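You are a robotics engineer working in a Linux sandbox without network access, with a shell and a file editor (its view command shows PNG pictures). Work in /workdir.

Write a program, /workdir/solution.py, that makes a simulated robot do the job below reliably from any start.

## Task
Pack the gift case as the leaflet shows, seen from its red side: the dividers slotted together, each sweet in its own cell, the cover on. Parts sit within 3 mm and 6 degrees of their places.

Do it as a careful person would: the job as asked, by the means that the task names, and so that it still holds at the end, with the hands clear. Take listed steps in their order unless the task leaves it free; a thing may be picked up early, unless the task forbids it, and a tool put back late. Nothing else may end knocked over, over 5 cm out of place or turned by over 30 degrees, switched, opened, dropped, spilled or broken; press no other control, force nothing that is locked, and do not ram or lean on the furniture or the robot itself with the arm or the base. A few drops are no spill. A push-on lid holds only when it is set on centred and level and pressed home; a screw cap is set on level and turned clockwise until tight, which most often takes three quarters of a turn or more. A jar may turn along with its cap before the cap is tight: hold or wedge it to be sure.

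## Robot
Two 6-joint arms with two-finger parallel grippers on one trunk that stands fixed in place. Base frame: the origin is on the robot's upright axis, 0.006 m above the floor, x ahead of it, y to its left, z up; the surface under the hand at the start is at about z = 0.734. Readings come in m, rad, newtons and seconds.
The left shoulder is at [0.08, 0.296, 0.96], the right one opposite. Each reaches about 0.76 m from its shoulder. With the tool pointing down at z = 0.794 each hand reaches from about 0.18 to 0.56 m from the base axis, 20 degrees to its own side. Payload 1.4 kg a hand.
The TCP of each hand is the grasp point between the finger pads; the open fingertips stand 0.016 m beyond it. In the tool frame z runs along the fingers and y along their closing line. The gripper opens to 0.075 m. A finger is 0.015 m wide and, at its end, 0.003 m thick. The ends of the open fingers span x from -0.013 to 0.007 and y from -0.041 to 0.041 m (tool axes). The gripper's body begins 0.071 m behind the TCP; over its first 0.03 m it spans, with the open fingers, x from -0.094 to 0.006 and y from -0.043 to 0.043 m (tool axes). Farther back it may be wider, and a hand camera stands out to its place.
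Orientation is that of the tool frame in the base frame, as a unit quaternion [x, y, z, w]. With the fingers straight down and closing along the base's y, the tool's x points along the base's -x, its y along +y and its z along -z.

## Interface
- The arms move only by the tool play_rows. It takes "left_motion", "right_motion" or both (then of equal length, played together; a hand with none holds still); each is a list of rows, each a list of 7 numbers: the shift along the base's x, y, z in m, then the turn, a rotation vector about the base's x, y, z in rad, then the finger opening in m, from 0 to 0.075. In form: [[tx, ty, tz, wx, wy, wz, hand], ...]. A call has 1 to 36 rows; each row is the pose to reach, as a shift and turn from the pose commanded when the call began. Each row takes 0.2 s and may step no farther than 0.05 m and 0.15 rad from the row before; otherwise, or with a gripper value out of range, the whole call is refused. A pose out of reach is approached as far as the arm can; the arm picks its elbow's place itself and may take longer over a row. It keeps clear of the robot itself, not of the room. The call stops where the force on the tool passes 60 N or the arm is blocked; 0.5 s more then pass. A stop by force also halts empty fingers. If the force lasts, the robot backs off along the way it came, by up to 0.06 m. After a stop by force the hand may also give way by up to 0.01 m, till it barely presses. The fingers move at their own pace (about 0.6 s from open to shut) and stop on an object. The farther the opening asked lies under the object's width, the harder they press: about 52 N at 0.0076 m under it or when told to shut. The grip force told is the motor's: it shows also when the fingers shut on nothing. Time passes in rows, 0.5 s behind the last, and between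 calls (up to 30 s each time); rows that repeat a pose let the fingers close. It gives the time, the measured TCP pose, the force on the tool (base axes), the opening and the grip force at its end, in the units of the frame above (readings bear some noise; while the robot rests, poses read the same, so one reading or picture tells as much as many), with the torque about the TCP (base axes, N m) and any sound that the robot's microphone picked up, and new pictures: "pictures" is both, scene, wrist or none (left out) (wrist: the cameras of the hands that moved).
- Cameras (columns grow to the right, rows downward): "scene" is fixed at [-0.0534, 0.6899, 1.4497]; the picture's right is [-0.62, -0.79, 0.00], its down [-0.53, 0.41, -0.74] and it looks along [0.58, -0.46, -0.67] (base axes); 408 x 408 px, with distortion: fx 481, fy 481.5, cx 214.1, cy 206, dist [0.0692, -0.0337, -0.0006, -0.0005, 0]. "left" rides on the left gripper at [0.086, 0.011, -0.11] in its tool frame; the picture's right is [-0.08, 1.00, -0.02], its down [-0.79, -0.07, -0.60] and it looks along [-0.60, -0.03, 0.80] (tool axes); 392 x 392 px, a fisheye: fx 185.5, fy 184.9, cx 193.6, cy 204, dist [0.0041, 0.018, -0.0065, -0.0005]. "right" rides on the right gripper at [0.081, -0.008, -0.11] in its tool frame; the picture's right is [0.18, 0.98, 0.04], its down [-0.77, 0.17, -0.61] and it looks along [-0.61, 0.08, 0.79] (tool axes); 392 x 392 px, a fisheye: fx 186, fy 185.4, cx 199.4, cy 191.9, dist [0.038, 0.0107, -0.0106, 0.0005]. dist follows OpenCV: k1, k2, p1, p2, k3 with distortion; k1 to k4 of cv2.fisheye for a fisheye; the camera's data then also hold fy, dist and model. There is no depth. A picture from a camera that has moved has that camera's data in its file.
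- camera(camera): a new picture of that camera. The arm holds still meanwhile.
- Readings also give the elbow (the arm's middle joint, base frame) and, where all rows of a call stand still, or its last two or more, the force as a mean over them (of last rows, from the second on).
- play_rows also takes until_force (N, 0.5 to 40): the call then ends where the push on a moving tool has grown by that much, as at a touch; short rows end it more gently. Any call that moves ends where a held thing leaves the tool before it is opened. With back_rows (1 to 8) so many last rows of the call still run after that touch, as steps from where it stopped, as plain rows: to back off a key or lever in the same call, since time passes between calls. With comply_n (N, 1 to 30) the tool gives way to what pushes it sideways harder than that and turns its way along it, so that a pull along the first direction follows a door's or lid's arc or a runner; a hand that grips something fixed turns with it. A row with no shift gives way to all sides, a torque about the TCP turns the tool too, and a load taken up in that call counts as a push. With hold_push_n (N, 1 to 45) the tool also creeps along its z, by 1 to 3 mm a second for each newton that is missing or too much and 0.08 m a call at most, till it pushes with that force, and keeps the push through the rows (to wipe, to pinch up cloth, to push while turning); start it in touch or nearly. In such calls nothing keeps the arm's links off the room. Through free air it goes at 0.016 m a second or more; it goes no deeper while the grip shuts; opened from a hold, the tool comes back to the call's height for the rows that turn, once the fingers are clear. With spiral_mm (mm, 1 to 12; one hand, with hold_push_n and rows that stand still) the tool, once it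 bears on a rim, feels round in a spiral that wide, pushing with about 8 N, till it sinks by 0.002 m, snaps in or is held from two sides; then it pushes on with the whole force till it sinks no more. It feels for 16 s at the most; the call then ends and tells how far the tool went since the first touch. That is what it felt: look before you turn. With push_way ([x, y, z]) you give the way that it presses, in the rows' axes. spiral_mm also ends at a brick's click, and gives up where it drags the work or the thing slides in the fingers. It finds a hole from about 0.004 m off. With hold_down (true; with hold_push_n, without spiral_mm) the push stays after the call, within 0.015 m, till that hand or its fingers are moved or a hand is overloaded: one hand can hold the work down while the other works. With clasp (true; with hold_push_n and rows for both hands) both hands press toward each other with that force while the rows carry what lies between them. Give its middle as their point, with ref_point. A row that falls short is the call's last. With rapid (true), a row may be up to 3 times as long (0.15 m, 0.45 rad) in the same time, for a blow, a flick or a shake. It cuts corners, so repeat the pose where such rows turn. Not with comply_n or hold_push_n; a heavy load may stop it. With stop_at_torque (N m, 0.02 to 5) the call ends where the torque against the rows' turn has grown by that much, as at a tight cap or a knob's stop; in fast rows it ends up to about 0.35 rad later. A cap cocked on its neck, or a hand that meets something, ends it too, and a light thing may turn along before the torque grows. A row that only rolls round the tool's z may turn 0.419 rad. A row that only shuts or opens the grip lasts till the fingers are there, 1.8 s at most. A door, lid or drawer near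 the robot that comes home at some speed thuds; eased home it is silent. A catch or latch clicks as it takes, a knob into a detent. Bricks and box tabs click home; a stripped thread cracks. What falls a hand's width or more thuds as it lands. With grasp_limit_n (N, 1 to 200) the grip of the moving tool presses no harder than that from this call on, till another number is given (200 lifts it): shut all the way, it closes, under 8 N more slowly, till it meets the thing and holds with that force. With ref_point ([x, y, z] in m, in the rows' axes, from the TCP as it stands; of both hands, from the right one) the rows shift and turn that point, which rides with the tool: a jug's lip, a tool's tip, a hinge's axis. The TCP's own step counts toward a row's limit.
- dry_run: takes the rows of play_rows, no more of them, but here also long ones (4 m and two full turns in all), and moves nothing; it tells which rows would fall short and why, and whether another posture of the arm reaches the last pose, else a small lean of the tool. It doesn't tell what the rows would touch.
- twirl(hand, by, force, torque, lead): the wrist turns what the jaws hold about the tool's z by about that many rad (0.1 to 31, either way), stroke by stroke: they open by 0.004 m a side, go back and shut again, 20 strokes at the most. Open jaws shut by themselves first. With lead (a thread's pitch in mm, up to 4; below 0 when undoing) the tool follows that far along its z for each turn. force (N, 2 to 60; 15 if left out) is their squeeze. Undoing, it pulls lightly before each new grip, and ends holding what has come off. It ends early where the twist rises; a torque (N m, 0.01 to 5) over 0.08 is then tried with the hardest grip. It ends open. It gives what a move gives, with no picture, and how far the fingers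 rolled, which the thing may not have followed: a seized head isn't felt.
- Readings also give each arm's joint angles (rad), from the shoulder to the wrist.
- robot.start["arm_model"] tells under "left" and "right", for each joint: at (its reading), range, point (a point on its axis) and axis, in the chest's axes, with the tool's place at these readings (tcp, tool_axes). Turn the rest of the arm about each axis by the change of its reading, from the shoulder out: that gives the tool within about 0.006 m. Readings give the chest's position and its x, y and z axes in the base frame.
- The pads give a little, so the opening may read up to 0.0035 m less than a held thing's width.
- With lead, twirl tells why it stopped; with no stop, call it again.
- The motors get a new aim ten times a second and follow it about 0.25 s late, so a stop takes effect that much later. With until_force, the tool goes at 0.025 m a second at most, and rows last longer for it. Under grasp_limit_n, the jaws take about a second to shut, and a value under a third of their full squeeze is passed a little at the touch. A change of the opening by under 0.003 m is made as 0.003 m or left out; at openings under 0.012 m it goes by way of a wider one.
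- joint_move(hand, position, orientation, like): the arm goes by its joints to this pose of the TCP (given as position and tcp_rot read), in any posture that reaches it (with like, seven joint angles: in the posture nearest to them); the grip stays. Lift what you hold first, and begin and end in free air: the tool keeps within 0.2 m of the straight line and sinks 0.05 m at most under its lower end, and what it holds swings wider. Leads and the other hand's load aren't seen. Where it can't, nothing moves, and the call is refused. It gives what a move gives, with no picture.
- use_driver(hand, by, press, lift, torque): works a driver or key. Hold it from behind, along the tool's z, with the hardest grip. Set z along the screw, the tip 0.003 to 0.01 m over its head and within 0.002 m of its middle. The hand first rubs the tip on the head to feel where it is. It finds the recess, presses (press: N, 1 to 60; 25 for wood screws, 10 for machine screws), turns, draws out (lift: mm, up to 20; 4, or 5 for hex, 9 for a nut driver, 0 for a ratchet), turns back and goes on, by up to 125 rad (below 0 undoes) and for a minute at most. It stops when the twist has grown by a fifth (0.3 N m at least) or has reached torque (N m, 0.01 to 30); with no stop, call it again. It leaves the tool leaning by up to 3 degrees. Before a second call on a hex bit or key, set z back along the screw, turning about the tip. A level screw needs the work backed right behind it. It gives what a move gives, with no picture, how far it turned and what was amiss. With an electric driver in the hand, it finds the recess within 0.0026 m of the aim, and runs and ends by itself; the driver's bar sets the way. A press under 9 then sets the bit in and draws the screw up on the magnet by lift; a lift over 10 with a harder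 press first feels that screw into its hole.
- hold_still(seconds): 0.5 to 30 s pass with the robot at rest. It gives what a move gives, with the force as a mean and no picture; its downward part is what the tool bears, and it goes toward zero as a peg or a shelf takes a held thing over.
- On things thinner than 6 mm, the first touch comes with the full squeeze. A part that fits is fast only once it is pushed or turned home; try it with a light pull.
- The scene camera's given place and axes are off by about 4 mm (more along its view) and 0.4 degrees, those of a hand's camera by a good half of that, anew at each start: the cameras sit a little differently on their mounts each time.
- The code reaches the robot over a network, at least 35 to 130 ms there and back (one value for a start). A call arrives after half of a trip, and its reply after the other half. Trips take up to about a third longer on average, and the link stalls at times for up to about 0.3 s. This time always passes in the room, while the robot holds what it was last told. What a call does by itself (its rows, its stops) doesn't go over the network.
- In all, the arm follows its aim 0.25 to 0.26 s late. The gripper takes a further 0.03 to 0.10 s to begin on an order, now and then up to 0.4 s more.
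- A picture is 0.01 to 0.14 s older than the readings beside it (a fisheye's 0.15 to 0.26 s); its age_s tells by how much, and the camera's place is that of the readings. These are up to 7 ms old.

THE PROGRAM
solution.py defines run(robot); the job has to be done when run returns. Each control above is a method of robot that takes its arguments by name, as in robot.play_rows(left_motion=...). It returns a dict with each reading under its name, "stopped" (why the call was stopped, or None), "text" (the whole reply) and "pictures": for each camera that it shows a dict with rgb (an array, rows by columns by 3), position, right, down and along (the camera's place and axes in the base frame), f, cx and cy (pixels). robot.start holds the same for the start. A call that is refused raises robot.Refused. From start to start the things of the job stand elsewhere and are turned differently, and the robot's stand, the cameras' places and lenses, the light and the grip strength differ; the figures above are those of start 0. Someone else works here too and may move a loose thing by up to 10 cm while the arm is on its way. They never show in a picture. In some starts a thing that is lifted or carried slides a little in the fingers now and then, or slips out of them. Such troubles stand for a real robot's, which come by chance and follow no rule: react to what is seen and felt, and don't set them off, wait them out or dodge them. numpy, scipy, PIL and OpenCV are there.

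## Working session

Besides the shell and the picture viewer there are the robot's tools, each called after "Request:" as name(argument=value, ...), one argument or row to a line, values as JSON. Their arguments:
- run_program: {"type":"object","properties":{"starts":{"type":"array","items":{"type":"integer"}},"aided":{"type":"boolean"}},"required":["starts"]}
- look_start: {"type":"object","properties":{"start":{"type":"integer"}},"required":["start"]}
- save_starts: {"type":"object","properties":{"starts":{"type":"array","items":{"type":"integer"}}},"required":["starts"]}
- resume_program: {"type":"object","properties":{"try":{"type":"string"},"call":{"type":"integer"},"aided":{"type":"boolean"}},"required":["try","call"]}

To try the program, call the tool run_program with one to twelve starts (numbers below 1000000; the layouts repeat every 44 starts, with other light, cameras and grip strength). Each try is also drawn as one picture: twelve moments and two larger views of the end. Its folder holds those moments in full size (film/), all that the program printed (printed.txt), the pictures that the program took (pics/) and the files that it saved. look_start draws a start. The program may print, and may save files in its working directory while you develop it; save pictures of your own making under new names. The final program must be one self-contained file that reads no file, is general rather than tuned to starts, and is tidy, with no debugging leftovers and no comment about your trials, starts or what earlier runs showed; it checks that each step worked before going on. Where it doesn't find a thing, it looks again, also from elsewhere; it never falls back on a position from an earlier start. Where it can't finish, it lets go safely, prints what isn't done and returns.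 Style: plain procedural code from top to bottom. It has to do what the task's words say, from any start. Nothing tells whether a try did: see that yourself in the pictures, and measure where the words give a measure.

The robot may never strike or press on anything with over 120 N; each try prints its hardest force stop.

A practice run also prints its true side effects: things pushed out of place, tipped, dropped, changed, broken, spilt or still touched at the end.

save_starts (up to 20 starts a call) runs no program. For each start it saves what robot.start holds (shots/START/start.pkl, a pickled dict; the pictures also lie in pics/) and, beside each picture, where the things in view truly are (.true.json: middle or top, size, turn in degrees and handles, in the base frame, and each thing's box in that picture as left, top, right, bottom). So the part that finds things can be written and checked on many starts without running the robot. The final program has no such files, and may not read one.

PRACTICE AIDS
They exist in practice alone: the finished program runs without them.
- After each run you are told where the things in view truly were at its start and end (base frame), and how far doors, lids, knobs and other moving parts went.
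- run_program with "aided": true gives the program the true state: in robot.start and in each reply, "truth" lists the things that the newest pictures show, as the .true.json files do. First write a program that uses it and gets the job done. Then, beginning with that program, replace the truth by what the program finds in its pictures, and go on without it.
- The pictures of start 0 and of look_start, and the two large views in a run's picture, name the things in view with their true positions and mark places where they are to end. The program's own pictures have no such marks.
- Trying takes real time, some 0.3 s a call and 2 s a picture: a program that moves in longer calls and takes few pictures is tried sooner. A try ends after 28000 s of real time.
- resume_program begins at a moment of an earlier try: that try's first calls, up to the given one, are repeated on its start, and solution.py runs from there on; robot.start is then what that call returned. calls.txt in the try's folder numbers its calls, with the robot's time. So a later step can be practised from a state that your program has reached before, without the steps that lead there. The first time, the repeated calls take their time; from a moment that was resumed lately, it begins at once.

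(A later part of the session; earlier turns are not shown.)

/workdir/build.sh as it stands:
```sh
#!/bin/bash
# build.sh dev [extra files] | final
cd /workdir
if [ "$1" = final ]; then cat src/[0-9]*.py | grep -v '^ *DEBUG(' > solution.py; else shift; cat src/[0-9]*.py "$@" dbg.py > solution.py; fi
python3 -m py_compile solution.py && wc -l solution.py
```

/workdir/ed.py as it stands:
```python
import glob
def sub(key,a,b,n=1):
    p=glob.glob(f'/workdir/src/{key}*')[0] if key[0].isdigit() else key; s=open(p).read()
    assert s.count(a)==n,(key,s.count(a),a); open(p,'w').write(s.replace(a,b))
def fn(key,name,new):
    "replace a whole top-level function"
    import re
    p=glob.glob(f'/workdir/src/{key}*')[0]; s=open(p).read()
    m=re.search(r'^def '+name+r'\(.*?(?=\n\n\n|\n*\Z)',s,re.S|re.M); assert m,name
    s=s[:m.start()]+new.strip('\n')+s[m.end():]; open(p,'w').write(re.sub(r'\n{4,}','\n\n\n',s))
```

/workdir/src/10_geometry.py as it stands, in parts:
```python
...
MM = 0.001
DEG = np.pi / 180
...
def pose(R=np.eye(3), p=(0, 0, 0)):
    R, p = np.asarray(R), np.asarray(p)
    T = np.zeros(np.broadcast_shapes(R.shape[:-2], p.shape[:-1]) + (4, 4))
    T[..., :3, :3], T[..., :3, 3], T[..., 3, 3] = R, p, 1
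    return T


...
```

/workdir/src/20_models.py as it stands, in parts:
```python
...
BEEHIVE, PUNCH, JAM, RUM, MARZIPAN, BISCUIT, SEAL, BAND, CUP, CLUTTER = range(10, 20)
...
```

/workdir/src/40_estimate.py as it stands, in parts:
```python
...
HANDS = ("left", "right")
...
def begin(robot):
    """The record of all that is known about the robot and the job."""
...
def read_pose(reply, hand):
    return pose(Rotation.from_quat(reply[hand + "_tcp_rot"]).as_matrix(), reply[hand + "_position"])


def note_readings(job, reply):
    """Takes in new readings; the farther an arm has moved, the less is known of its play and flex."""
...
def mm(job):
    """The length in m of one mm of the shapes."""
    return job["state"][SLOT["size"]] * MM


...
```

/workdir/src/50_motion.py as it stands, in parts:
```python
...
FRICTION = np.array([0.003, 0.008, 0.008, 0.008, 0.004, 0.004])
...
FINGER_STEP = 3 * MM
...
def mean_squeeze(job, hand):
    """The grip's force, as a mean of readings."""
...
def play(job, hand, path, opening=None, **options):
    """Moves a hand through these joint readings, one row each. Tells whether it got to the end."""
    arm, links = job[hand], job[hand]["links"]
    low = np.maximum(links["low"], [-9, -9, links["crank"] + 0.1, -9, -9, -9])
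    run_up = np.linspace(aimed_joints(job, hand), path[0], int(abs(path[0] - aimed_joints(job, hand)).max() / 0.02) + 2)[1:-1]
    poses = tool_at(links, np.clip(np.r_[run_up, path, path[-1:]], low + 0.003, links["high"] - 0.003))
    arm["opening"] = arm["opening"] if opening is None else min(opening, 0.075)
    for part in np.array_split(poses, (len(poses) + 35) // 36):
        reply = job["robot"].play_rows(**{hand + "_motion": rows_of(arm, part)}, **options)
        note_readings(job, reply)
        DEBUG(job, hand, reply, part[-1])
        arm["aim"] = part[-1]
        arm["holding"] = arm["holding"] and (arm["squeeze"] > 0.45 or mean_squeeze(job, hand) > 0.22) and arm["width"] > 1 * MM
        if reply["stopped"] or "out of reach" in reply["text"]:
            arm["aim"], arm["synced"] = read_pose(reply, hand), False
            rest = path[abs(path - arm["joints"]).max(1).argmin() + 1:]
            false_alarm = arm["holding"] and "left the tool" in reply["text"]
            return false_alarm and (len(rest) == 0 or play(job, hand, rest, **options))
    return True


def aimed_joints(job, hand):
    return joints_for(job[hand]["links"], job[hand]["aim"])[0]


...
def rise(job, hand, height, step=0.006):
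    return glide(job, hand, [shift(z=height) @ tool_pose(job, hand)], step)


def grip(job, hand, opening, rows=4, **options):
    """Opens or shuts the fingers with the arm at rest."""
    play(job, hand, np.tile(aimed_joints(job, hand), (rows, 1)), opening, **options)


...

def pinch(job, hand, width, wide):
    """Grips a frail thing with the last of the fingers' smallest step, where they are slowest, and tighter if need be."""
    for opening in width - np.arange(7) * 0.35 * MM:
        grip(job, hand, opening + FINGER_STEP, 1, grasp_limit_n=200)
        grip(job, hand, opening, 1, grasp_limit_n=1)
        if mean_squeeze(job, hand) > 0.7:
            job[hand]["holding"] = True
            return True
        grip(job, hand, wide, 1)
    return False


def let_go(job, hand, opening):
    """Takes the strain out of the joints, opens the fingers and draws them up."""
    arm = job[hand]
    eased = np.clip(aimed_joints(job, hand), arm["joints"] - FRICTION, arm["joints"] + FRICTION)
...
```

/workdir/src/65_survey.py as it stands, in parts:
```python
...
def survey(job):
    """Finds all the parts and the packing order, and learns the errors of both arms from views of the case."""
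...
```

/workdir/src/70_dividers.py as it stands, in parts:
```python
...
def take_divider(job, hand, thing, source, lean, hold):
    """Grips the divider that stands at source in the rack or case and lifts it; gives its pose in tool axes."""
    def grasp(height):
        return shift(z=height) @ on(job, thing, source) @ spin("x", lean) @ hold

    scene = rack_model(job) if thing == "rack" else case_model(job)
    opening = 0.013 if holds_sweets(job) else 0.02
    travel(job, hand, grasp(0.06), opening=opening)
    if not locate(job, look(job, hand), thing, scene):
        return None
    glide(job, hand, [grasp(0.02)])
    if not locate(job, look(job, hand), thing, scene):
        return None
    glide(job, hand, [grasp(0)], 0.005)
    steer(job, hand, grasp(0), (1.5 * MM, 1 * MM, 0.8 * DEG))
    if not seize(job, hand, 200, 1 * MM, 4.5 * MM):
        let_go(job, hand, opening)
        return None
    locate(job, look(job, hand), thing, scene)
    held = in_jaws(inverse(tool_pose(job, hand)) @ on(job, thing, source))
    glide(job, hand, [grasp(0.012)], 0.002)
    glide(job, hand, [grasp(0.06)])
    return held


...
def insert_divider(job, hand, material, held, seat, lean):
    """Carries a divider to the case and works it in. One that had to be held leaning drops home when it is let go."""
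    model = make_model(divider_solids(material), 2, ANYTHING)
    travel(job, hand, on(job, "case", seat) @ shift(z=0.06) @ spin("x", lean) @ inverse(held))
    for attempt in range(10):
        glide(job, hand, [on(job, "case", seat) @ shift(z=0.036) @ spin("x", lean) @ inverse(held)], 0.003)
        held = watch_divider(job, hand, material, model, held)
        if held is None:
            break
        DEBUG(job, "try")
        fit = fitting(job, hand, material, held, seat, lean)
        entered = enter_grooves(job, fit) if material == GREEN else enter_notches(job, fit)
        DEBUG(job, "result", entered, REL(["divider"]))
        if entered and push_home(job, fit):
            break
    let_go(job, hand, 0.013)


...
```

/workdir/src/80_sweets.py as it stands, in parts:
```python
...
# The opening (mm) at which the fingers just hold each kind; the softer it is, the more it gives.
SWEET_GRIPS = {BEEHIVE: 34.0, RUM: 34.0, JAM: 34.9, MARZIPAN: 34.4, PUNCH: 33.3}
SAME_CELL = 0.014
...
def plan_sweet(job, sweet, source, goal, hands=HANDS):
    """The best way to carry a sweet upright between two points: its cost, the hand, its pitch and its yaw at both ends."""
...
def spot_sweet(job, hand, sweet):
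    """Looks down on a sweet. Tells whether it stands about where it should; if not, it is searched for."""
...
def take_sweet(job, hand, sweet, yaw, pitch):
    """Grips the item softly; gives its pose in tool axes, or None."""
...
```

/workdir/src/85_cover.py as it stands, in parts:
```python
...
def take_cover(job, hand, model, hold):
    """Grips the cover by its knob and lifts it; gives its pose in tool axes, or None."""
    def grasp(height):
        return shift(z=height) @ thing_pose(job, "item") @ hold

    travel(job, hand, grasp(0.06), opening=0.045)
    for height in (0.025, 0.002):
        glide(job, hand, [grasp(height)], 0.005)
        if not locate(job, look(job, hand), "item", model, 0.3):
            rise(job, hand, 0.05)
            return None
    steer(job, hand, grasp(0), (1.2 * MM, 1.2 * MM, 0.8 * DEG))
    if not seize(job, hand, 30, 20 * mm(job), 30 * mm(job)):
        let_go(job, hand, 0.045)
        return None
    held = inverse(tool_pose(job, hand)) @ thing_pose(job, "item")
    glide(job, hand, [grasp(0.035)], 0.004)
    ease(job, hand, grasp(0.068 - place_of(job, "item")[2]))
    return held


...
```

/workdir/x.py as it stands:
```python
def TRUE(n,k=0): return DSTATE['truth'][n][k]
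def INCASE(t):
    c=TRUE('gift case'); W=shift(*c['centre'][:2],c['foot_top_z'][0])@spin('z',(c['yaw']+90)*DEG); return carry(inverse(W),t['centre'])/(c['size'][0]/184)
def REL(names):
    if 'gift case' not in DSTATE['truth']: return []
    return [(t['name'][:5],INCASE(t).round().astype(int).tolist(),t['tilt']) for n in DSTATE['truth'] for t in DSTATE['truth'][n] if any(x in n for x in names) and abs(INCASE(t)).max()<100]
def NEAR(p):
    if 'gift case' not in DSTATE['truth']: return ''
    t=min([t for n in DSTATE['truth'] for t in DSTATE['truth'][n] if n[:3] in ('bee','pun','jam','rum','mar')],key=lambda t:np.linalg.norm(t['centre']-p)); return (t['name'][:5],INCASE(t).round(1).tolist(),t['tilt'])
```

Request:
run_program(
  starts=[34,20,0],
  aided=true,
)

```text
start 34: the program ran to its end; ended at 648 s after 571 calls; force stops 0; side effects: sweet punch broken; sweet linzer broken; picture: runs/039_start34/film.png
truly, at the start (base frame, m): green divider middle [0.374, -0.379, 0.755], turned -76.0 degrees; gold divider middle [0.436, -0.364, 0.755], turned -76.0 degrees; green divider middle [0.405, -0.371, 0.755], turned -76.0 degrees; gold divider middle [0.466, -0.356, 0.755], turned -76.0 degrees; beehive sweet middle [0.578, 0.238, 0.758], turned -119.0 degrees; punch cake middle [0.588, 0.134, 0.757], turned 138.0 degrees; jam biscuit middle [0.509, 0.23, 0.755], turned 29.0 degrees; rum ball middle [0.639, 0.155, 0.758], turned -43.0 degrees; marzipan dome middle [0.663, 0.111, 0.757], turned 77.0 degrees; punch cake middle [0.487, 0.159, 0.757], turned 103.0 degrees; jam biscuit middle [0.525, 0.084, 0.755], turned 50.0 degrees; rum ball middle [0.637, 0.269, 0.758], turned 26.0 degrees; beehive sweet middle [0.552, 0.187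, 0.758], turned -85.0 degrees; clear cover middle [0.63, -0.348, 0.763], turned -90.0 degrees; divider rack middle [0.42, -0.367, 0.745], turned -76.0 degrees; gift case middle [0.549, -0.113, 0.753], turned -93.0 degrees
truly, at the end (base frame, m): green divider middle [0.374, -0.379, 0.755], turned -76.0 degrees; gold divider middle [0.436, -0.364, 0.755], turned -76.0 degrees; green divider middle [0.405, -0.371, 0.755], turned -76.0 degrees; gold divider middle [0.466, -0.356, 0.755], turned -76.0 degrees; beehive sweet middle [0.578, 0.238, 0.758], turned -119.0 degrees; punch cake middle [0.589, 0.133, 0.757], turned 140.0 degrees; jam biscuit middle [0.509, 0.231, 0.755], turned 30.0 degrees; rum ball middle [0.639, 0.155, 0.758], turned -43.0 degrees; marzipan dome middle [0.664, 0.112, 0.757], turned 78.0 degrees; punch cake middle [0.488, 0.16, 0.757], turned 103.0 degrees; jam biscuit middle [0.524, 0.082, 0.755], turned 50.0 degrees; rum ball middle [0.637, 0.269, 0.758], turned 26.0 degrees; beehive sweet middle [0.552, 0.187, 0.758], turned -85.0 degrees; clear cover middle [0.63, -0.348, 0.763], turned -90.0 degrees; sweets tray middle [0.573, 0.175, 0.743], turned -84.0 degrees; leaflet middle [0.887, 0.1, 0.871], turned -91.0 degrees

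start 20: the program ran to its end; ended at 678 s after 590 calls; force stops 0; side effects: sweet linzer broken; picture: runs/039_start20/film.png
truly, at the start (base frame, m): green divider middle [0.353, -0.297, 0.745], turned -89.0 degrees; gold divider middle [0.409, -0.296, 0.745], turned -89.0 degrees; green divider middle [0.381, -0.296, 0.745], turned -89.0 degrees; gold divider middle [0.437, -0.295, 0.745], turned -89.0 degrees; beehive sweet middle [0.554, 0.279, 0.749], turned -80.0 degrees; punch cake middle [0.497, 0.173, 0.747], turned 172.0 degrees; jam biscuit middle [0.402, 0.307, 0.745], turned -15.0 degrees; rum ball middle [0.546, 0.204, 0.748], turned 143.0 degrees; marzipan dome middle [0.456, 0.315, 0.748], turned 38.0 degrees; punch cake middle [0.452, 0.236, 0.747], turned -47.0 degrees; jam biscuit middle [0.395, 0.198, 0.745], turned 105.0 degrees; rum ball middle [0.391, 0.246, 0.748], turned -149.0 degrees; beehive sweet middle [0.45, 0.165, 0.749], turned -13.0 degrees; clear cover middle [0.553, -0.323, 0.752], turned -92.0 degrees; gift case middle [0.466, -0.061, 0.743], turned -90.0 degrees; divider rack middle [0.395, -0.296, 0.736], turned -89.0 degrees
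truly, at the end (base frame, m): green divider middle [0.353, -0.297, 0.745], turned -89.0 degrees; gold divider middle [0.409, -0.296, 0.745], turned -89.0 degrees; green divider middle [0.381, -0.296, 0.745], turned -89.0 degrees; gold divider middle [0.437, -0.295, 0.745], turned -89.0 degrees; beehive sweet middle [0.554, 0.279, 0.749], turned -80.0 degrees; punch cake middle [0.497, 0.173, 0.747], turned 174.0 degrees; jam biscuit middle [0.402, 0.307, 0.745], turned -15.0 degrees; rum ball middle [0.546, 0.204, 0.748], turned 143.0 degrees; marzipan dome middle [0.456, 0.316, 0.748], turned 39.0 degrees; punch cake middle [0.452, 0.237, 0.747], turned -48.0 degrees; jam biscuit middle [0.395, 0.198, 0.745], turned 106.0 degrees; rum ball middle [0.391, 0.246, 0.748], turned -149.0 degrees; beehive sweet middle [0.45, 0.165, 0.749], turned -13.0 degrees; clear cover middle [0.553, -0.323, 0.752], turned -92.0 degrees; sweets tray middle [0.467, 0.241, 0.735], turned -99.0 degrees; divider rack middle [0.395, -0.296, 0.736], turned -89.0 degrees

start 0: the program ran to its end; ended at 537 s after 471 calls; force stops 0; side effects: none; picture: runs/039_start0/film.png
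truly, at the start (base frame, m): green divider middle [0.441, -0.13, 0.749], turned -83.0 degrees; gold divider middle [0.499, -0.123, 0.749], turned -83.0 degrees; green divider middle [0.47, -0.126, 0.749], turned -83.0 degrees; gold divider middle [0.528, -0.119, 0.749], turned -83.0 degrees; beehive sweet middle [0.296, 0.398, 0.752], turned 42.0 degrees; punch cake middle [0.481, 0.285, 0.751], turned 52.0 degrees; jam biscuit middle [0.392, 0.391, 0.749], turned -2.0 degrees; rum ball middle [0.312, 0.263, 0.752], turned 33.0 degrees; marzipan dome middle [0.342, 0.325, 0.752], turned 34.0 degrees; punch cake middle [0.37, 0.273, 0.751], turned -133.0 degrees; jam biscuit middle [0.454, 0.346, 0.749], turned 59.0 degrees; rum ball middle [0.458, 0.414, 0.752], turned 134.0 degrees; beehive sweet middle [0.402, 0.335, 0.752], turned 142.0 degrees; clear cover middle [0.68, -0.239, 0.756], turned 86.0 degrees; sweets tray middle [0.389, 0.344, 0.738], turned -82.0 degrees; divider rack middle [0.484, -0.125, 0.74], turned -83.0 degrees
truly, at the end (base frame, m): green divider middle [0.441, -0.13, 0.749], turned -83.0 degrees; gold divider middle [0.499, -0.123, 0.749], turned -83.0 degrees; green divider middle [0.47, -0.126, 0.749], turned -83.0 degrees; gold divider middle [0.528, -0.119, 0.749], turned -83.0 degrees; beehive sweet middle [0.296, 0.398, 0.752], turned 42.0 degrees; punch cake middle [0.481, 0.286, 0.751], turned 52.0 degrees; jam biscuit middle [0.392, 0.391, 0.749], turned -1.0 degrees; rum ball middle [0.312, 0.263, 0.752], turned 33.0 degrees; marzipan dome middle [0.342, 0.325, 0.752], turned 34.0 degrees; punch cake middle [0.37, 0.273, 0.751], turned -133.0 degrees; jam biscuit middle [0.454, 0.345, 0.749], turned 59.0 degrees; rum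 ball middle [0.458, 0.414, 0.752], turned 134.0 degrees; beehive sweet middle [0.402, 0.335, 0.752], turned 142.0 degrees; clear cover middle [0.68, -0.239, 0.756], turned 86.0 degrees; sweets tray middle [0.389, 0.344, 0.738], turned -82.0 degrees; gift case middle [0.545, 0.088, 0.747], turned -84.0 degrees
```

```bash
cd /workdir && cat runs/039_start*/o.txt
```

```text
KIND {'kind': 11, 'st': 1.9, 'p': 12} 0.947
33.5 33.6>34.1:0.9 34.0>34.1:0.5 32.9>33.2:1.1 33.3>36.5:0.0 33.3>36.5:0.1 34.3>34.4:0.1 33.3>33.5:1.0 33.3>33.5:0.3
33 32.6>32.7:1.0 32.9>31.0:1.9 33.3>36.5:0.1 33.3>36.5:0.2 33.3>36.5:0.0 33.3>36.5:0.0 33.3>36.5:0.0 33.3>36.5:0.1
KIND {'kind': 11, 'st': 1.9, 'p': 12} 0.949
33.5 34.2>37.4:0.0 33.3>36.5:0.1 33.3>36.5:0.1 33.3>36.5:0.1 34.2>37.4:0.1 34.2>37.4:0.1 33.3>36.5:0.1 34.2>37.4:0.0
KIND {'kind': 12, 'st': 3, 'p': 12} 0.949
34.8 35.3>35.1:0.0 35.3>35.1:0.1 34.2>34.3:1.8 34.5>34.8:1.1 34.5>34.8:0.6 34.9>34.8:0.0 34.9>35.1:0.6 34.9>35.1:0.4
34.8 34.9>35.1:0.4 34.9>35.1:0.3 34.9>35.1:0.1 34.9>35.1:0.2 34.9>35.1:0.0 34.9>35.1:0.1 34.9>35.1:0.0 34.9>35.1:0.0
34.3 33.9>34.3:2.3 34.5>34.8:0.6 34.5>34.8:0.9 34.5>34.8:0.6 33.9>34.3:2.6 34.2>34.8:1.2 34.5>34.8:0.6 34.5>34.8:0.2
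33.8 33.9>34.3:3.0 33.3>34.0:4.2 34.2>34.3:2.1 34.5>34.8:0.9 33.6>34.3:2.9 34.2>34.8:1.9 33.6>34.3:3.3 33.3>34.0:4.8
33.3 33.3>34.0:4.2 32.8>34.0:5.2 32.8>34.0:5.5 32.8>34.0:5.7 32.8>34.0:4.5 33.9>34.3:2.6 33.3>34.3:4.8 33.3>34.0:4.2
32.8 33.3>34.0:4.9 32.8>34.0:5.3 32.8>34.0:5.0 32.8>34.0:5.5 32.8>34.0:5.2 32.8>34.0:4.9 32.8>34.0:5.3 32.8>34.0:5.3
KIND {'kind': 12, 'st': 1.9, 'p': 12} 0.949
34.8 34.9>35.4:1.6 34.2>35.1:2.4 34.9>35.4:2.0 34.2>34.8:3.0 34.9>35.4:1.4 35.2>35.4:1.3 34.5>35.1:2.5 34.9>35.4:1.8
34.8 35.2>35.4:1.3 34.5>35.1:3.1 34.9>35.4:1.3 34.2>35.1:3.0 34.9>35.4:1.5 34.2>34.8:3.6 34.9>35.4:1.8 34.2>34.8:3.1
34.3 34.9>35.4:2.1 34.2>34.8:3.4 33.9>34.8:4.8 34.5>35.1:2.3 33.9>34.8:3.6 33.6>34.8:4.5 34.5>35.1:2.3 33.9>34.8:4.1
33.8 33.6>34.8:4.7 33.6>34.3:4.5 34.5>35.1:2.2 33.9>34.8:3.9 33.6>34.8:4.6 33.6>36.8:0.1 33.6>36.8:0.0 33.6>36.8:0.0
KIND {'kind': 14, 'st': 1.9, 'p': 12} 0.95
34.3 34.5>34.7:0.9 33.9>37.1:0.0 33.9>37.1:0.1 33.9>37.1:0.0 34.9>38.1:0.0 34.9>38.1:0.1 34.9>38.1:0.1 34.9>38.1:0.1
33.8 33.9>37.1:0.0 33.9>37.1:0.0 33.9>37.1:0.1 33.9>37.1:0.0 33.9>37.1:0.0 33.9>37.1:0.0 33.9>37.1:0.0 33.9>37.1:0.0
KIND {'kind': 11, 'st': 1.9, 'p': 12} 0.922
33.5 33.5>33.7:0.4 33.8>33.7:0.1 32.8>33.1:0.9 32.8>33.1:1.0 33.2>33.4:0.4 33.2>33.4:0.6 33.5>33.7:0.3 33.5>33.7:0.2
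33 32.8>33.1:0.5 32.8>33.1:0.9 33.2>33.4:0.5 32.3>32.6:1.0X 33.5>33.7:0.5 32.8>32.8:0.8 32.8>33.1:0.9 33.2>36.5:0.1
32.5 33.2>36.5:0.1 33.2>36.5:0.1 32.0>32.2:1.3 32.3>32.6:0.8 32.5>32.8:1.2X 32.0>32.2:1.0 32.3>32.6:1.1 32.3>32.8:0.9
KIND {'kind': 11, 'st': 1.9, 'p': 12} 0.922
33.5 33.8>33.7:0.4 33.8>34.1:0.1 32.8>33.1:0.7 33.1>33.1:0.7 33.1>33.4:0.1 33.1>33.4:0.3 33.5>33.7:0.7 33.5>33.7:1.1
33 32.5>32.8:1.0 32.8>33.1:1.3 32.8>33.1:0.9 33.1>33.4:1.0 33.1>33.4:0.5 32.3>32.5:1.0X 32.5>32.8:1.1 32.8>33.1:0.7
32.5 32.8>33.1:0.9 32.0>32.2:1.1 32.3>32.5:0.9 32.5>32.8:0.6 32.5>32.8:1.0 31.6>32.2:0.8 33.1>33.4:0.9 32.3>32.5:0.4
KIND {'kind': 12, 'st': 1.9, 'p': 12} 0.922
34.8 34.6>34.9:0.9 34.6>34.9:0.4 34.6>34.9:0.2 35.0>38.3:0.0 35.0>38.3:0.0 35.0>38.3:0.0 35.0>38.3:0.0 35.0>38.3:0.1
34.8 35.0>38.3:0.1 35.0>38.3:0.1 35.0>38.3:0.1 35.0>38.3:0.0 35.0>38.3:0.2 35.0>38.3:0.1 35.0>38.3:0.1 35.0>38.3:0.0
34.3 35.0>38.3:0.2 33.8>34.3:3.1 34.3>34.6:1.5 34.6>34.9:1.0 33.8>37.1:0.1 33.8>37.1:0.0 34.6>34.9:0.0 34.6>34.9:0.3
33.8 33.8>34.3:2.7 33.1>34.0:3.8 34.0>34.6:1.0 34.3>34.6:0.9 33.5>34.3:2.9 34.3>34.6:1.3 33.5>34.3:3.3 34.3>37.6:0.1
33.3 33.1>34.0:4.3 32.8>34.0:4.6 32.8>34.0:5.2 32.8>34.0:5.0 32.8>34.0:4.0 33.8>34.6:2.4 33.5>36.8:0.0 33.5>36.8:0.1
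32.8 33.5>36.8:0.0 32.3>33.7:6.5 32.5>34.0:5.7X 32.8>34.0:5.3 32.8>34.0:4.9 32.8>34.0:5.0 32.8>34.0:4.7 32.8>34.0:4.9
KIND {'kind': 12, 'st': 3, 'p': 12} 0.923
34.8 35.0>35.2:1.4 34.3>34.9:2.8 35.0>35.2:1.7 34.0>34.0:9.5X 35.0>35.2:1.0 35.3>35.5:0.7 34.3>34.0:10.0X 35.0>35.2:1.3
34.8 34.3>34.9:3.6 35.0>35.2:1.8 35.3>35.5:0.8 34.3>34.9:2.9 35.0>35.2:1.6 34.3>34.9:2.8 35.0>35.2:1.6 34.0>34.0:10.1X
34.3 34.0>34.9:3.7 34.6>34.0:9.3 34.0>34.9:2.9 34.6>34.0:8.9 34.0>34.9:3.5 33.8>34.6:4.0 34.6>35.2:1.8 34.0>34.6:3.6
33.8 33.4>28.5:7.2X 33.8>33.7:0.1 33.8>33.7:0.2 33.8>33.7:0.1 33.8>33.7:0.0 33.8>33.7:0.0 33.8>33.7:0.1 33.8>33.7:0.1
KIND {'kind': 14, 'st': 1.9, 'p': 12} 0.923
34.3 35.0>38.3:0.1 33.8>34.0:1.4 34.0>34.2:1.1 34.3>34.6:1.2 34.6>34.9:0.6 34.6>34.9:0.8 35.0>38.3:0.1 35.0>38.3:0.1
33.8 33.8>34.0:1.2 34.0>34.2:0.9 34.3>34.6:1.0 33.4>34.0:1.9 33.8>34.0:0.9 33.1>33.7:2.3 33.4>34.0:1.7 33.8>34.2:1.5
33.3 33.1>33.7:2.1 33.4>34.0:1.5 32.8>33.4:2.6 33.4>33.7:1.9 32.8>36.1:0.1 32.8>36.1:0.0 33.8>34.0:1.7 33.1>36.4:0.1
32.8 33.1>36.4:0.1 33.1>36.4:0.0 33.1>36.4:0.1 33.1>36.4:0.1 33.1>36.4:0.1 33.1>36.4:0.0 33.1>36.4:0.1 33.1>36.4:0.0
KIND {'kind': 11, 'st': 1.9, 'p': 12} 1.034
33.5 33.8>34.0:0.9 33.1>33.3:0.8 33.3>33.4:1.1 33.4>33.6:1.4 33.6>33.8:1.2 33.8>34.0:0.9 34.0>34.1:0.3 33.3>33.4:1.2
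33 33.4>33.6:0.6 33.6>33.8:1.3 32.9>31.4:2.8 32.6>33.6:0.1 33.4>33.6:0.0 32.6>32.7:0.3 33.6>33.6:0.2 32.8>35.7:0.0
KIND {'kind': 11, 'st': 1.9, 'p': 24} 1.035
33.5 33.6>33.8:0.8 33.6>34.0:1.0 32.8>33.2:1.2 33.0>33.4:0.8 33.2>33.6:0.8 33.4>33.8:0.6 33.6>33.8:0.8 33.8>34.0:0.7
33 32.8>33.2:1.3 33.0>33.4:1.4 33.2>33.6:1.3 32.8>31.4:2.6 33.2>33.4:1.4 32.6>34.1:0.3 33.0>33.4:0.9 33.2>33.4:0.9
32.5 32.6>32.7:1.0 32.8>32.9:1.1 32.0>32.3:1.2X 32.4>32.5:1.4 32.6>32.7:1.0 32.8>32.9:1.2 32.8>33.2:1.0 32.2>32.3:1.7
KIND {'kind': 12, 'st': 3, 'p': 12} 1.035
34.8 35.3>35.5:0.4 34.6>35.1:2.6 34.9>35.3:1.5 34.4>34.9:3.4 34.9>35.3:2.1 35.3>35.5:1.0 34.6>35.1:3.1 34.9>35.3:1.4
34.8 35.3>35.5:0.9 35.4>35.6:0.7 34.6>35.1:2.9 34.2>34.7:3.5 34.8>35.3:2.1 34.2>34.9:3.6 34.9>35.3:1.9 34.4>34.9:3.5
34.3 34.9>35.3:1.4 34.4>34.9:3.4 34.0>34.7:5.1 34.8>35.3:2.2 34.2>34.9:3.6 34.0>34.7:5.1 34.8>35.3:2.8 34.2>34.9:3.6
33.8 34.0>34.7:5.1 33.6>34.7:5.7 33.6>34.7:5.3 33.6>34.7:5.1 33.6>34.7:5.7 33.6>34.7:5.2 33.6>34.7:6.0 33.6>34.7:5.4
33.3 32.7>34.0:13.0 33.0>34.3:7.3 33.2>34.5:6.3 33.4>34.5:5.9 33.6>34.5:5.0 33.6>34.5:6.3 33.6>34.7:5.5 33.6>34.7:5.5
32.8 32.7>34.0:13.1 33.0>34.3:7.3 32.6>34.0:13.8 33.0>34.3:7.1 32.6>34.0:14.3 33.0>34.3:7.2 32.6>34.0:13.5 33.0>34.3:7.2
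KIND {'kind': 12, 'st': 1.9, 'p': 16} 1.036
34.8 35.2>35.2:0.1 34.4>37.3:0.0 34.4>37.3:0.0 34.4>37.3:0.0 35.2>35.2:0.0 35.2>35.2:0.1 35.2>35.2:0.1 35.2>35.2:0.0
34.8 35.2>35.2:0.1 35.2>35.2:0.0 35.2>35.2:0.1 34.4>37.3:0.0 35.2>35.2:0.1 34.4>37.3:0.0 35.2>35.2:0.0 34.4>37.3:0.1
34.3 34.4>37.3:0.0 34.4>37.3:0.1 34.4>37.3:0.0 34.4>37.3:0.0 34.4>37.3:0.1 34.4>37.3:0.0 34.4>37.3:0.1 34.4>37.3:0.0
33.8 33.2>34.3:5.7 33.2>34.3:5.7 34.4>37.3:0.0 34.4>37.3:0.1 34.4>37.3:0.1 34.4>37.3:0.0 34.4>37.3:0.1 33.2>34.3:5.7
33.3 33.2>34.3:5.6 33.2>34.3:6.0 33.4>34.3:5.3 33.4>34.3:5.4 33.4>34.3:5.7 33.4>34.3:5.6 33.4>34.3:5.8 33.4>34.3:4.9
32.8 32.5>33.2:0.2X 33.0>33.2:0.0 33.0>33.2:0.1 33.0>33.2:0.0 33.0>33.2:0.1 33.0>33.2:0.0 33.0>33.2:0.0 33.0>33.2:0.1
KIND {'kind': 14, 'st': 1.9, 'p': 44} 1.036
34.3 34.2>37.1:0.0 34.2>37.1:0.0 34.2>37.1:0.0 34.2>37.1:0.1 34.2>37.1:0.0 35.0>35.2:1.6 34.4>37.3:0.0 34.4>37.3:0.1
33.8 34.4>37.3:0.0 34.4>37.3:0.0 34.4>37.3:0.1 33.2>34.0:3.2 34.0>36.9:0.0 34.0>36.9:0.0 34.0>36.9:0.1 34.0>36.9:0.1
```

```bash
cd /workdir && cat > x2.py <<'E'
F=open('o.txt','w'); CUR={}
def pinch(job,h,*a):
    robot=job['robot']; s=mm(job)*1000; rng=np.random.default_rng(0); T=[0]
    def rd(r):
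        dt,T[0]=r['clock']-T[0],r['clock']
        return (round(r[h+'_grip_width']*1000/s,2),r[h+'_gripper_force'],int(bool(r['stopped'])),round(dt,1))
    def g(ws,dz=0,**k): return rd(robot.play_rows(**{h+'_motion':[[0,0,dz,0,0,0,w/1000] for w in ws]},**k))
    for k in range(6):
      for n in {12:[34.8,34.3],13:[34.8,34.3],11:[33.8,33.2,32.6]}[CUR['kind']]:
        for st in (2.1,3):
          for v in range(3):
            w=n*s+rng.uniform(-.25,.25)
            g([w+9],dz=-0.0006*(v==2)); b=g([w+3])[0]*s; a=g([b-st]*(3 if v==1 else 1),dz=0.0006*(v==2))
            print(CUR['kind'],CUR['k'],st,v,round((b-3)/s,2),*a,file=F,flush=True)
    r=robot.play_rows(**{h+'_motion':[[0,0,0,0,0,0,.045]]+[[0,0,.01*k,0,0,0,.045] for k in range(1,6)]}); note_readings(job,r)
    for h in HANDS: job[h].update(aim=read_pose(r,h),synced=False)
    return False
def run(robot):
    job=begin(robot); survey(job); k=0
    for sweet in sorted(job['sweets'],key=lambda s:s['kind']):
        if sweet['kind'] in (11,12):
            k+=1; CUR.update(kind=int(sweet['kind']),k=k)
            hand=plan_sweet(job,sweet,sweet['point'],sweet['point'])[1]
            for _ in range(3):
                if spot_sweet(job,hand,sweet):
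                    _,_,pitch,yaw,_=plan_sweet(job,sweet,sweet['point'],sweet['point'],[hand]); CUR['p']=round(pitch/DEG); take_sweet(job,hand,sweet,yaw,max(pitch,0.45)); break
E
./build.sh dev x.py x2.py; cat > t28.py <<'E'
import sys,numpy as np
for r in sys.argv[1:]:
    D=np.loadtxt(r+'/o.txt')
    for k in np.unique(D[:,1]):
        d=D[D[:,1]==k]; extra=d[:,4]-(d[:,5]-d[:,6]/6.8)
        print(r[-7:],int(d[0,0]),'n',len(d),'meanF',d[:,6].mean().round(1),'X',int(d[:,7].sum()),'events:',' '.join(f'[st{e[2]:.0f} v{e[3]:.0f} {e[4]:.1f}>{e[5]:.1f}:{e[6]}{"X"*int(e[7])} t{e[8]}]' for e in d[extra>0.6]))
E
```

```text
1817 solution.py
```

Request:
run_program(
  starts=[34,20,9],
  aided=true,
)

```text
start 34: the program ran to its end; ended at 1315 s after 1173 calls; force stops 0; side effects: sweet punch broken; sweet linzer broken; picture: runs/040_start34/film.png
truly, at the start (base frame, m): green divider middle [0.374, -0.379, 0.755], turned -76.0 degrees; gold divider middle [0.436, -0.364, 0.755], turned -76.0 degrees; green divider middle [0.405, -0.371, 0.755], turned -76.0 degrees; gold divider middle [0.466, -0.356, 0.755], turned -76.0 degrees; beehive sweet middle [0.578, 0.238, 0.758], turned -119.0 degrees; punch cake middle [0.588, 0.134, 0.757], turned 138.0 degrees; jam biscuit middle [0.509, 0.23, 0.755], turned 29.0 degrees; rum ball middle [0.639, 0.155, 0.758], turned -43.0 degrees; marzipan dome middle [0.663, 0.111, 0.757], turned 77.0 degrees; punch cake middle [0.487, 0.159, 0.757], turned 103.0 degrees; jam biscuit middle [0.525, 0.084, 0.755], turned 50.0 degrees; rum ball middle [0.637, 0.269, 0.758], turned 26.0 degrees; beehive sweet middle [0.552, 0.187, 0.758], turned -85.0 degrees; clear cover middle [0.63, -0.348, 0.763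], turned -90.0 degrees; divider rack middle [0.42, -0.367, 0.745], turned -76.0 degrees; gift case middle [0.549, -0.113, 0.753], turned -93.0 degrees
truly, at the end (base frame, m): green divider middle [0.374, -0.379, 0.755], turned -76.0 degrees; gold divider middle [0.436, -0.364, 0.755], turned -76.0 degrees; green divider middle [0.405, -0.371, 0.755], turned -76.0 degrees; gold divider middle [0.466, -0.356, 0.755], turned -76.0 degrees; beehive sweet middle [0.578, 0.238, 0.758], turned -119.0 degrees; punch cake middle [0.588, 0.134, 0.757], turned 140.0 degrees; jam biscuit middle [0.509, 0.23, 0.755], turned 29.0 degrees; rum ball middle [0.639, 0.155, 0.758], turned -43.0 degrees; marzipan dome middle [0.663, 0.111, 0.757], turned 77.0 degrees; punch cake middle [0.487, 0.159, 0.757], turned 104.0 degrees; jam biscuit middle [0.524, 0.083, 0.755], turned 50.0 degrees; rum ball middle [0.637, 0.269, 0.758], turned 26.0 degrees; beehive sweet middle [0.552, 0.187, 0.758], turned -85.0 degrees; clear cover middle [0.63, -0.348, 0.763], turned -90.0 degrees; sweets tray middle [0.573, 0.175, 0.743], turned -84.0 degrees; gift case middle [0.549, -0.113, 0.753], turned -93.0 degrees

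start 20: the program ran to its end; ended at 1284 s after 1172 calls; force stops 0; side effects: sweet punch broken; sweet linzer broken; sweet punch broken; picture: runs/040_start20/film.png
truly, at the start (base frame, m): green divider middle [0.353, -0.297, 0.745], turned -89.0 degrees; gold divider middle [0.409, -0.296, 0.745], turned -89.0 degrees; green divider middle [0.381, -0.296, 0.745], turned -89.0 degrees; gold divider middle [0.437, -0.295, 0.745], turned -89.0 degrees; beehive sweet middle [0.554, 0.279, 0.749], turned -80.0 degrees; punch cake middle [0.497, 0.173, 0.747], turned 172.0 degrees; jam biscuit middle [0.402, 0.307, 0.745], turned -15.0 degrees; rum ball middle [0.546, 0.204, 0.748], turned 143.0 degrees; marzipan dome middle [0.456, 0.315, 0.748], turned 38.0 degrees; punch cake middle [0.452, 0.236, 0.747], turned -47.0 degrees; jam biscuit middle [0.395, 0.198, 0.745], turned 105.0 degrees; rum ball middle [0.391, 0.246, 0.748], turned -149.0 degrees; beehive sweet middle [0.45, 0.165, 0.749], turned -13.0 degrees; clear cover middle [0.553, -0.323, 0.752], turned -92.0 degrees; gift case middle [0.466, -0.061, 0.743], turned -90.0 degrees; divider rack middle [0.395, -0.296, 0.736], turned -89.0 degrees
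truly, at the end (base frame, m): green divider middle [0.353, -0.297, 0.745], turned -89.0 degrees; gold divider middle [0.409, -0.296, 0.745], turned -89.0 degrees; green divider middle [0.381, -0.296, 0.745], turned -89.0 degrees; gold divider middle [0.437, -0.295, 0.745], turned -89.0 degrees; beehive sweet middle [0.554, 0.279, 0.749], turned -80.0 degrees; punch cake middle [0.497, 0.173, 0.747], turned 173.0 degrees; jam biscuit middle [0.402, 0.307, 0.745], turned -14.0 degrees; rum ball middle [0.546, 0.204, 0.748], turned 143.0 degrees; marzipan dome middle [0.456, 0.315, 0.748], turned 38.0 degrees; punch cake middle [0.452, 0.237, 0.747], turned -47.0 degrees; jam biscuit middle [0.395, 0.198, 0.745], turned 105.0 degrees; rum ball middle [0.391, 0.246, 0.748], turned -149.0 degrees; beehive sweet middle [0.45, 0.165, 0.749], turned -13.0 degrees; clear cover middle [0.553, -0.323, 0.752], turned -92.0 degrees; sweets tray middle [0.467, 0.241, 0.735], turned -99.0 degrees; divider rack middle [0.395, -0.296, 0.736], turned -89.0 degrees

start 9: the program ran to its end; ended at 1232 s after 1171 calls; force stops 0; side effects: sweet linzer broken; picture: runs/040_start9/film.png
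truly, at the start (base frame, m): green divider middle [0.373, -0.323, 0.757], turned -111.0 degrees; gold divider middle [0.432, -0.345, 0.757], turned -111.0 degrees; green divider middle [0.402, -0.334, 0.757], turned -111.0 degrees; gold divider middle [0.461, -0.356, 0.757], turned -111.0 degrees; beehive sweet middle [0.504, 0.214, 0.76], turned 63.0 degrees; punch cake middle [0.496, 0.101, 0.758], turned 113.0 degrees; jam biscuit middle [0.453, 0.244, 0.756], turned -49.0 degrees; rum ball middle [0.536, 0.143, 0.76], turned -63.0 degrees; marzipan dome middle [0.44, 0.089, 0.759], turned 70.0 degrees; punch cake middle [0.459, 0.164, 0.758], turned 36.0 degrees; jam biscuit middle [0.376, 0.141, 0.756], turned -45.0 degrees; rum ball middle [0.42, 0.197, 0.76], turned -111.0 degrees; beehive sweet middle [0.566, 0.202, 0.76], turned -168.0 degrees; clear cover middle [0.616, -0.388, 0.765], turned -100.0 degrees; gift case middle [0.538, -0.111, 0.755], turned -93.0 degrees; divider rack middle [0.417, -0.34, 0.747], turned -111.0 degrees
truly, at the end (base frame, m): green divider middle [0.373, -0.323, 0.757], turned -111.0 degrees; gold divider middle [0.432, -0.345, 0.757], turned -111.0 degrees; green divider middle [0.402, -0.334, 0.757], turned -111.0 degrees; gold divider middle [0.461, -0.356, 0.757], turned -111.0 degrees; beehive sweet middle [0.504, 0.214, 0.76], turned 63.0 degrees; punch cake middle [0.496, 0.102, 0.758], turned 117.0 degrees; jam biscuit middle [0.453, 0.244, 0.756], turned -49.0 degrees; rum ball middle [0.536, 0.143, 0.76], turned -63.0 degrees; marzipan dome middle [0.44, 0.089, 0.759], turned 70.0 degrees; punch cake middle [0.46, 0.164, 0.758], turned 35.0 degrees; jam biscuit middle [0.377, 0.142, 0.756], turned -45.0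 degrees; rum ball middle [0.42, 0.197, 0.76], turned -111.0 degrees; beehive sweet middle [0.566, 0.202, 0.76], turned -168.0 degrees; clear cover middle [0.616, -0.388, 0.765], turned -100.0 degrees; sweets tray middle [0.472, 0.164, 0.744], turned -114.0 degrees; divider rack middle [0.417, -0.34, 0.747], turned -111.0 degrees
```

```bash
cd /workdir && python3 t28.py runs/040_start*
```

```text
start20 11 n 108 meanF 0.1 X 1 events: 
start20 11 n 108 meanF 0.3 X 2 events: [st3 v0 32.1>31.3:0.9X t1.1] [st3 v1 32.4>30.5:1.7X t1.1]
start20 12 n 72 meanF 0.7 X 2 events: [st3 v0 34.1>33.1:12.1X t1.2] [st3 v0 33.6>32.6:12.5X t1.2]
start20 12 n 72 meanF 0.8 X 1 events: [st3 v2 33.6>27.4:20.6X t1.1]
start34 11 n 108 meanF 1.1 X 51 events: [st3 v0 33.1>32.3:1.4X t1.0] [st3 v2 32.6>32.0:1.6X t0.9] [st3 v0 32.9>32.1:1.8X t0.8] [st3 v1 33.1>32.3:1.2X t0.9] [st3 v1 33.1>32.3:1.5X t0.9] [st3 v1 32.6>32.0:2.0X t0.9] [st3 v2 32.9>32.3:1.1X t1.1] [st3 v1 32.7>32.1:1.3X t1.0] [st3 v2 33.1>32.3:0.8X t1.0] [st3 v0 32.4>31.8:2.4X t1.0] [st3 v1 32.7>32.0:1.6X t0.9] [st3 v2 32.2>31.6:1.5X t0.9] [st3 v0 32.6>31.8:1.6X t1.0] [st3 v1 32.9>32.1:1.5X t1.0] [st3 v0 32.7>32.1:1.7X t1.0] [st3 v1 33.1>32.3:1.7X t1.1] [st3 v0 32.4>31.8:1.5X t1.0] [st3 v1 32.7>32.1:2.1X t1.0] [st3 v2 33.1>32.3:1.5X t0.9] [st3 v1 32.9>32.1:1.9X t1.1] [st3 v0 32.6>31.8:1.8X t0.9] [st3 v1 32.9>32.1:1.5X t0.9] [st3 v2 33.1>32.3:1.3X t1.0]
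start34 11 n 108 meanF 0.5 X 19 events: [st3 v2 32.9>32.1:1.4X t0.9] [st3 v0 32.0>31.4:1.6X t0.9] [st3 v1 32.4>31.8:2.0X t1.0] [st3 v2 32.7>32.1:1.4X t0.9] [st3 v0 32.7>32.0:1.2X t0.8] [st3 v1 32.9>32.5:1.5X t1.0] [st3 v2 32.6>32.0:1.8X t0.9]
start34 12 n 72 meanF 2.5 X 0 events: [st3 v0 34.7>30.4:29.2 t1.3]
start34 12 n 72 meanF 0.9 X 0 events: 
_start9 11 n 108 meanF 0.8 X 23 events: [st3 v2 32.9>32.3:2.0X t0.9] [st3 v0 32.2>31.7:2.0X t0.9] [st3 v1 32.7>32.2:1.9X t0.9] [st3 v2 32.2>31.7:2.6X t0.9] [st3 v0 33.9>33.4:4.3X t1.0] [st3 v2 33.2>31.7:1.8X t0.9] [st3 v0 33.4>31.7:2.3 t0.8] [st3 v0 32.2>31.7:1.0X t1.0] [st3 v1 32.0>30.8:2.5X t0.9]
_start9 11 n 108 meanF 0.6 X 21 events: [st3 v0 33.2>31.9:1.9X t1.0] [st3 v0 32.2>31.7:1.9X t1.0] [st3 v1 32.6>31.9:2.3X t0.9] [st3 v2 32.9>32.3:1.3X t0.9] [st3 v1 32.9>32.2:1.4X t1.0] [st3 v0 32.5>31.9:2.2X t0.9] [st3 v2 32.1>31.7:2.2X t1.0]
_start9 12 n 72 meanF 2.1 X 2 events: [st3 v1 34.5>34.1:9.9X t1.0]
_start9 12 n 72 meanF 2.9 X 2 events: [st3 v1 34.5>34.2:10.0X t1.0] [st3 v2 34.3>33.9:15.1X t1.1]
```

```bash
cd /workdir && python3 - <<'E'
import numpy as np,glob
for r in sorted(glob.glob('runs/040_start*')):
    D=np.loadtxt(r+'/o.txt'); d=D[D[:,2]<2.5]
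    print(r,len(d),'left out',(d[:,5]-d[:,4]>2).sum(),'X',d[:,7].sum())
    for k in np.unique(d[:,1]):
        e=d[(d[:,1]==k)&(d[:,5]-d[:,4]<2)]
        print('  ',int(e[0,0]),' '.join(f'{c}:{e[abs(e[:,4]-c)<=.25,6].mean():.1f}({(abs(e[:,4]-c)<=.25).sum()},X{int(e[abs(e[:,4]-c)<=.25,7].sum())})' for c in np.arange(32,35.6,.5) if (abs(e[:,4]-c)<=.25).any()))
E
grep -n "def note_readings" -A14 src/*.py | cut -d: -f2- | cut -c1-170; grep -n "grasp_limit_n" src/*.py | cut -c1-150
```

```text
runs/040_start20 180 left out 0 X 0.0
   11 32.5:0.1(22,X0) 33.5:0.1(30,X0) 34.0:0.4(2,X0)
   11 32.5:0.2(26,X0) 33.0:1.3(1,X0) 33.5:0.2(24,X0) 34.0:1.0(3,X0)
   12 33.5:1.8(1,X0) 34.0:1.5(6,X0) 34.5:0.2(16,X0) 35.0:0.5(8,X0) 35.5:0.0(5,X0)
   12 33.5:3.2(2,X0) 34.0:2.6(3,X0) 34.5:0.4(25,X0) 35.0:0.4(7,X0) 35.5:0.1(5,X0)
runs/040_start34 180 left out 0 X 14.0
   11 32.0:1.5(2,X1) 32.5:1.1(10,X5) 33.0:1.1(9,X5) 33.5:1.0(20,X0) 34.0:0.7(7,X0) 34.5:0.7(5,X0)
   11 32.0:0.5(4,X0) 32.5:0.8(8,X1) 33.0:0.4(23,X1) 33.5:1.1(5,X0) 34.0:0.3(13,X0) 34.5:1.0(1,X0)
   12 33.5:5.4(1,X0) 34.0:2.9(10,X0) 34.5:2.5(11,X0) 35.0:0.9(14,X0)
   12 33.5:3.7(1,X0) 34.0:2.8(5,X0) 34.5:0.6(23,X0) 35.0:0.1(7,X0)
runs/040_start9 180 left out 0 X 7.0
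   11 32.0:1.0(2,X1) 32.5:0.9(12,X2) 33.0:0.8(17,X1) 33.5:0.8(5,X0) 34.0:0.5(18,X0)
   11 32.0:0.8(6,X1) 32.5:1.0(8,X2) 33.0:0.7(19,X0) 33.5:0.6(6,X0) 34.0:0.3(15,X0)
   12 34.0:2.5(17,X0) 34.5:2.6(8,X0) 35.0:1.2(9,X0) 35.5:0.3(2,X0)
   12 34.0:4.1(12,X0) 34.5:2.5(11,X0) 35.0:1.2(11,X0) 35.5:0.3(2,X0)
30:def note_readings(job, reply):
src/40_estimate.py-31-    """Takes in new readings; the farther an arm has moved, the less is known of its play and flex."""

src/40_estimate.py-33-        arm, k = job[hand], SLOT[hand] + 12 + np.arange(6)
src/40_estimate.py-34-        joints = joints_for(arm["links"], read_pose(reply, hand))[0]
src/40_estimate.py-35-        moved = joints - arm["joints"]
src/40_estimate.py-36-        arm.update(joints=joints, width=reply[hand + "_grip_width"], squeeze=reply[hand + "_gripper_force"])
src/40_estimate.py-37-        kept = np.exp(-np.linalg.norm(moved) / 0.8 - np.abs(moved) / (0.3 * DEG) * (BACKLASH > 0))
src/40_estimate.py-38-        play = np.clip(job["state"][k] - moved, np.minimum(-BACKLASH, kept * job["state"][k]), np.maximum(BACKLASH, kept * job["state"][k]))
src/40_estimate.py-39-        job["state"][k] = np.where(BACKLASH > 0, play, kept * job["state"][k])
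, None]
, k] *= kept
src/40_estimate.py-42-        job["doubt"][k, k] += (1 - kept ** 2) * SLACK ** 2
src/40_estimate.py-43-
src/40_estimate.py-44-
src/50_motion.py:90:    grip(job, hand, 0, 8, grasp_limit_n=force)
src/50_motion.py:98:        grip(job, hand, opening + FINGER_STEP, 1, grasp_limit_n=200)
src/50_motion.py:99:        grip(job, hand, opening, 1, grasp_limit_n=1)
src/80_sweets.py:128:    travel(job, hand, grasp(0.055), opening=opening, grasp_limit_n=200)
```

```bash
cd /workdir && python3 - <<'E'
from ed import *
fn('50','pinch','''
def pinch(job, hand, width, wide):
    """Grips a frail thing with the last of the fingers' smallest step, where they are slowest, and tighter if need be.

    Only part of that step is asked for: it is made in full, and the motor doesn't press on to get there.
    """
    for opening in width - np.arange(7) * 0.4 * MM:
        grip(job, hand, opening + FINGER_STEP, 1)
        grip(job, hand, job[hand]["width"] - 0.7 * FINGER_STEP, 1)
        if mean_squeeze(job, hand) > 0.42:
            job[hand]["holding"] = True
            return True
        grip(job, hand, wide, 1)
    return False
''')
sub('50','(arm["squeeze"] > 0.45 or mean_squeeze(job, hand) > 0.22)','(arm["squeeze"] > 0.35 or mean_squeeze(job, hand) > 0.17)')
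sub('50','''            arm["aim"], arm["synced"] = read_pose(reply, hand), False
''','''            for halted in HANDS if reply["stopped"] else [hand]:
                job[halted].update(aim=read_pose(reply, halted), synced=False)
''')
fn('50','let_go','''
def slacken(job, hand):
    """Takes the strain out of the joints."""
    joints = job[hand]["joints"]
    play(job, hand, np.linspace(aimed_joints(job, hand), np.clip(aimed_joints(job, hand), joints - FRICTION, joints + FRICTION), 3))


def let_go(job, hand, opening):
    """Opens the fingers and draws them up."""
    job[hand].update(holding=False, load=[])
    grip(job, hand, opening)
    rise(job, hand, 0.05)
''')
sub('70','''    let_go(job, hand, 0.013)
''','''    slacken(job, hand)
    let_go(job, hand, 0.013)
''')
sub('70','''        let_go(job, hand, opening)
''','''        slacken(job, hand)
        let_go(job, hand, opening)
''')
sub('85','''            let_go(job, hand, 0.045)
    raise''','''            slacken(job, hand)
            let_go(job, hand, 0.045)
    raise''')
sub('80','{BEEHIVE: 34.0, RUM: 34.0, JAM: 34.9, MARZIPAN: 34.4, PUNCH: 33.3}','{BEEHIVE: 34.1, RUM: 34.1, JAM: 34.9, MARZIPAN: 34.3, PUNCH: 33.8}')
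E
cat > x2.py <<'E'
F=open('o.txt','w'); CUR={}
_pinch=pinch
def pinch(job,h,w,wide):
    out=[]
    for k in range(25):
        c=DSTATE['call']; ok=_pinch(job,h,w,wide); out.append(f"{(DSTATE['call']-c+1)//8}/{job[h]['width']/mm(job):.1f}:{job[h]['squeeze']}"); job[h]['holding']=False; grip(job,h,wide,1)
    print(CUR,' '.join(out),file=F,flush=True)
    return False
def run(robot):
    job=begin(robot); survey(job); k=0
    for sweet in sorted(job['sweets'],key=lambda s:s['kind']):
        if sweet['kind'] in (11,12,14):
            k+=1; CUR.update(kind=int(sweet['kind']))
            hand=plan_sweet(job,sweet,sweet['point'],sweet['point'])[1]
            for _ in range(3):
                if spot_sweet(job,hand,sweet):
                    _,_,pitch,yaw,_=plan_sweet(job,sweet,sweet['point'],sweet['point'],[hand]); take_sweet(job,hand,sweet,yaw,max(pitch,0.45*(k%2))); break
E
./build.sh dev x.py x2.py
```

```text
1818 solution.py
```

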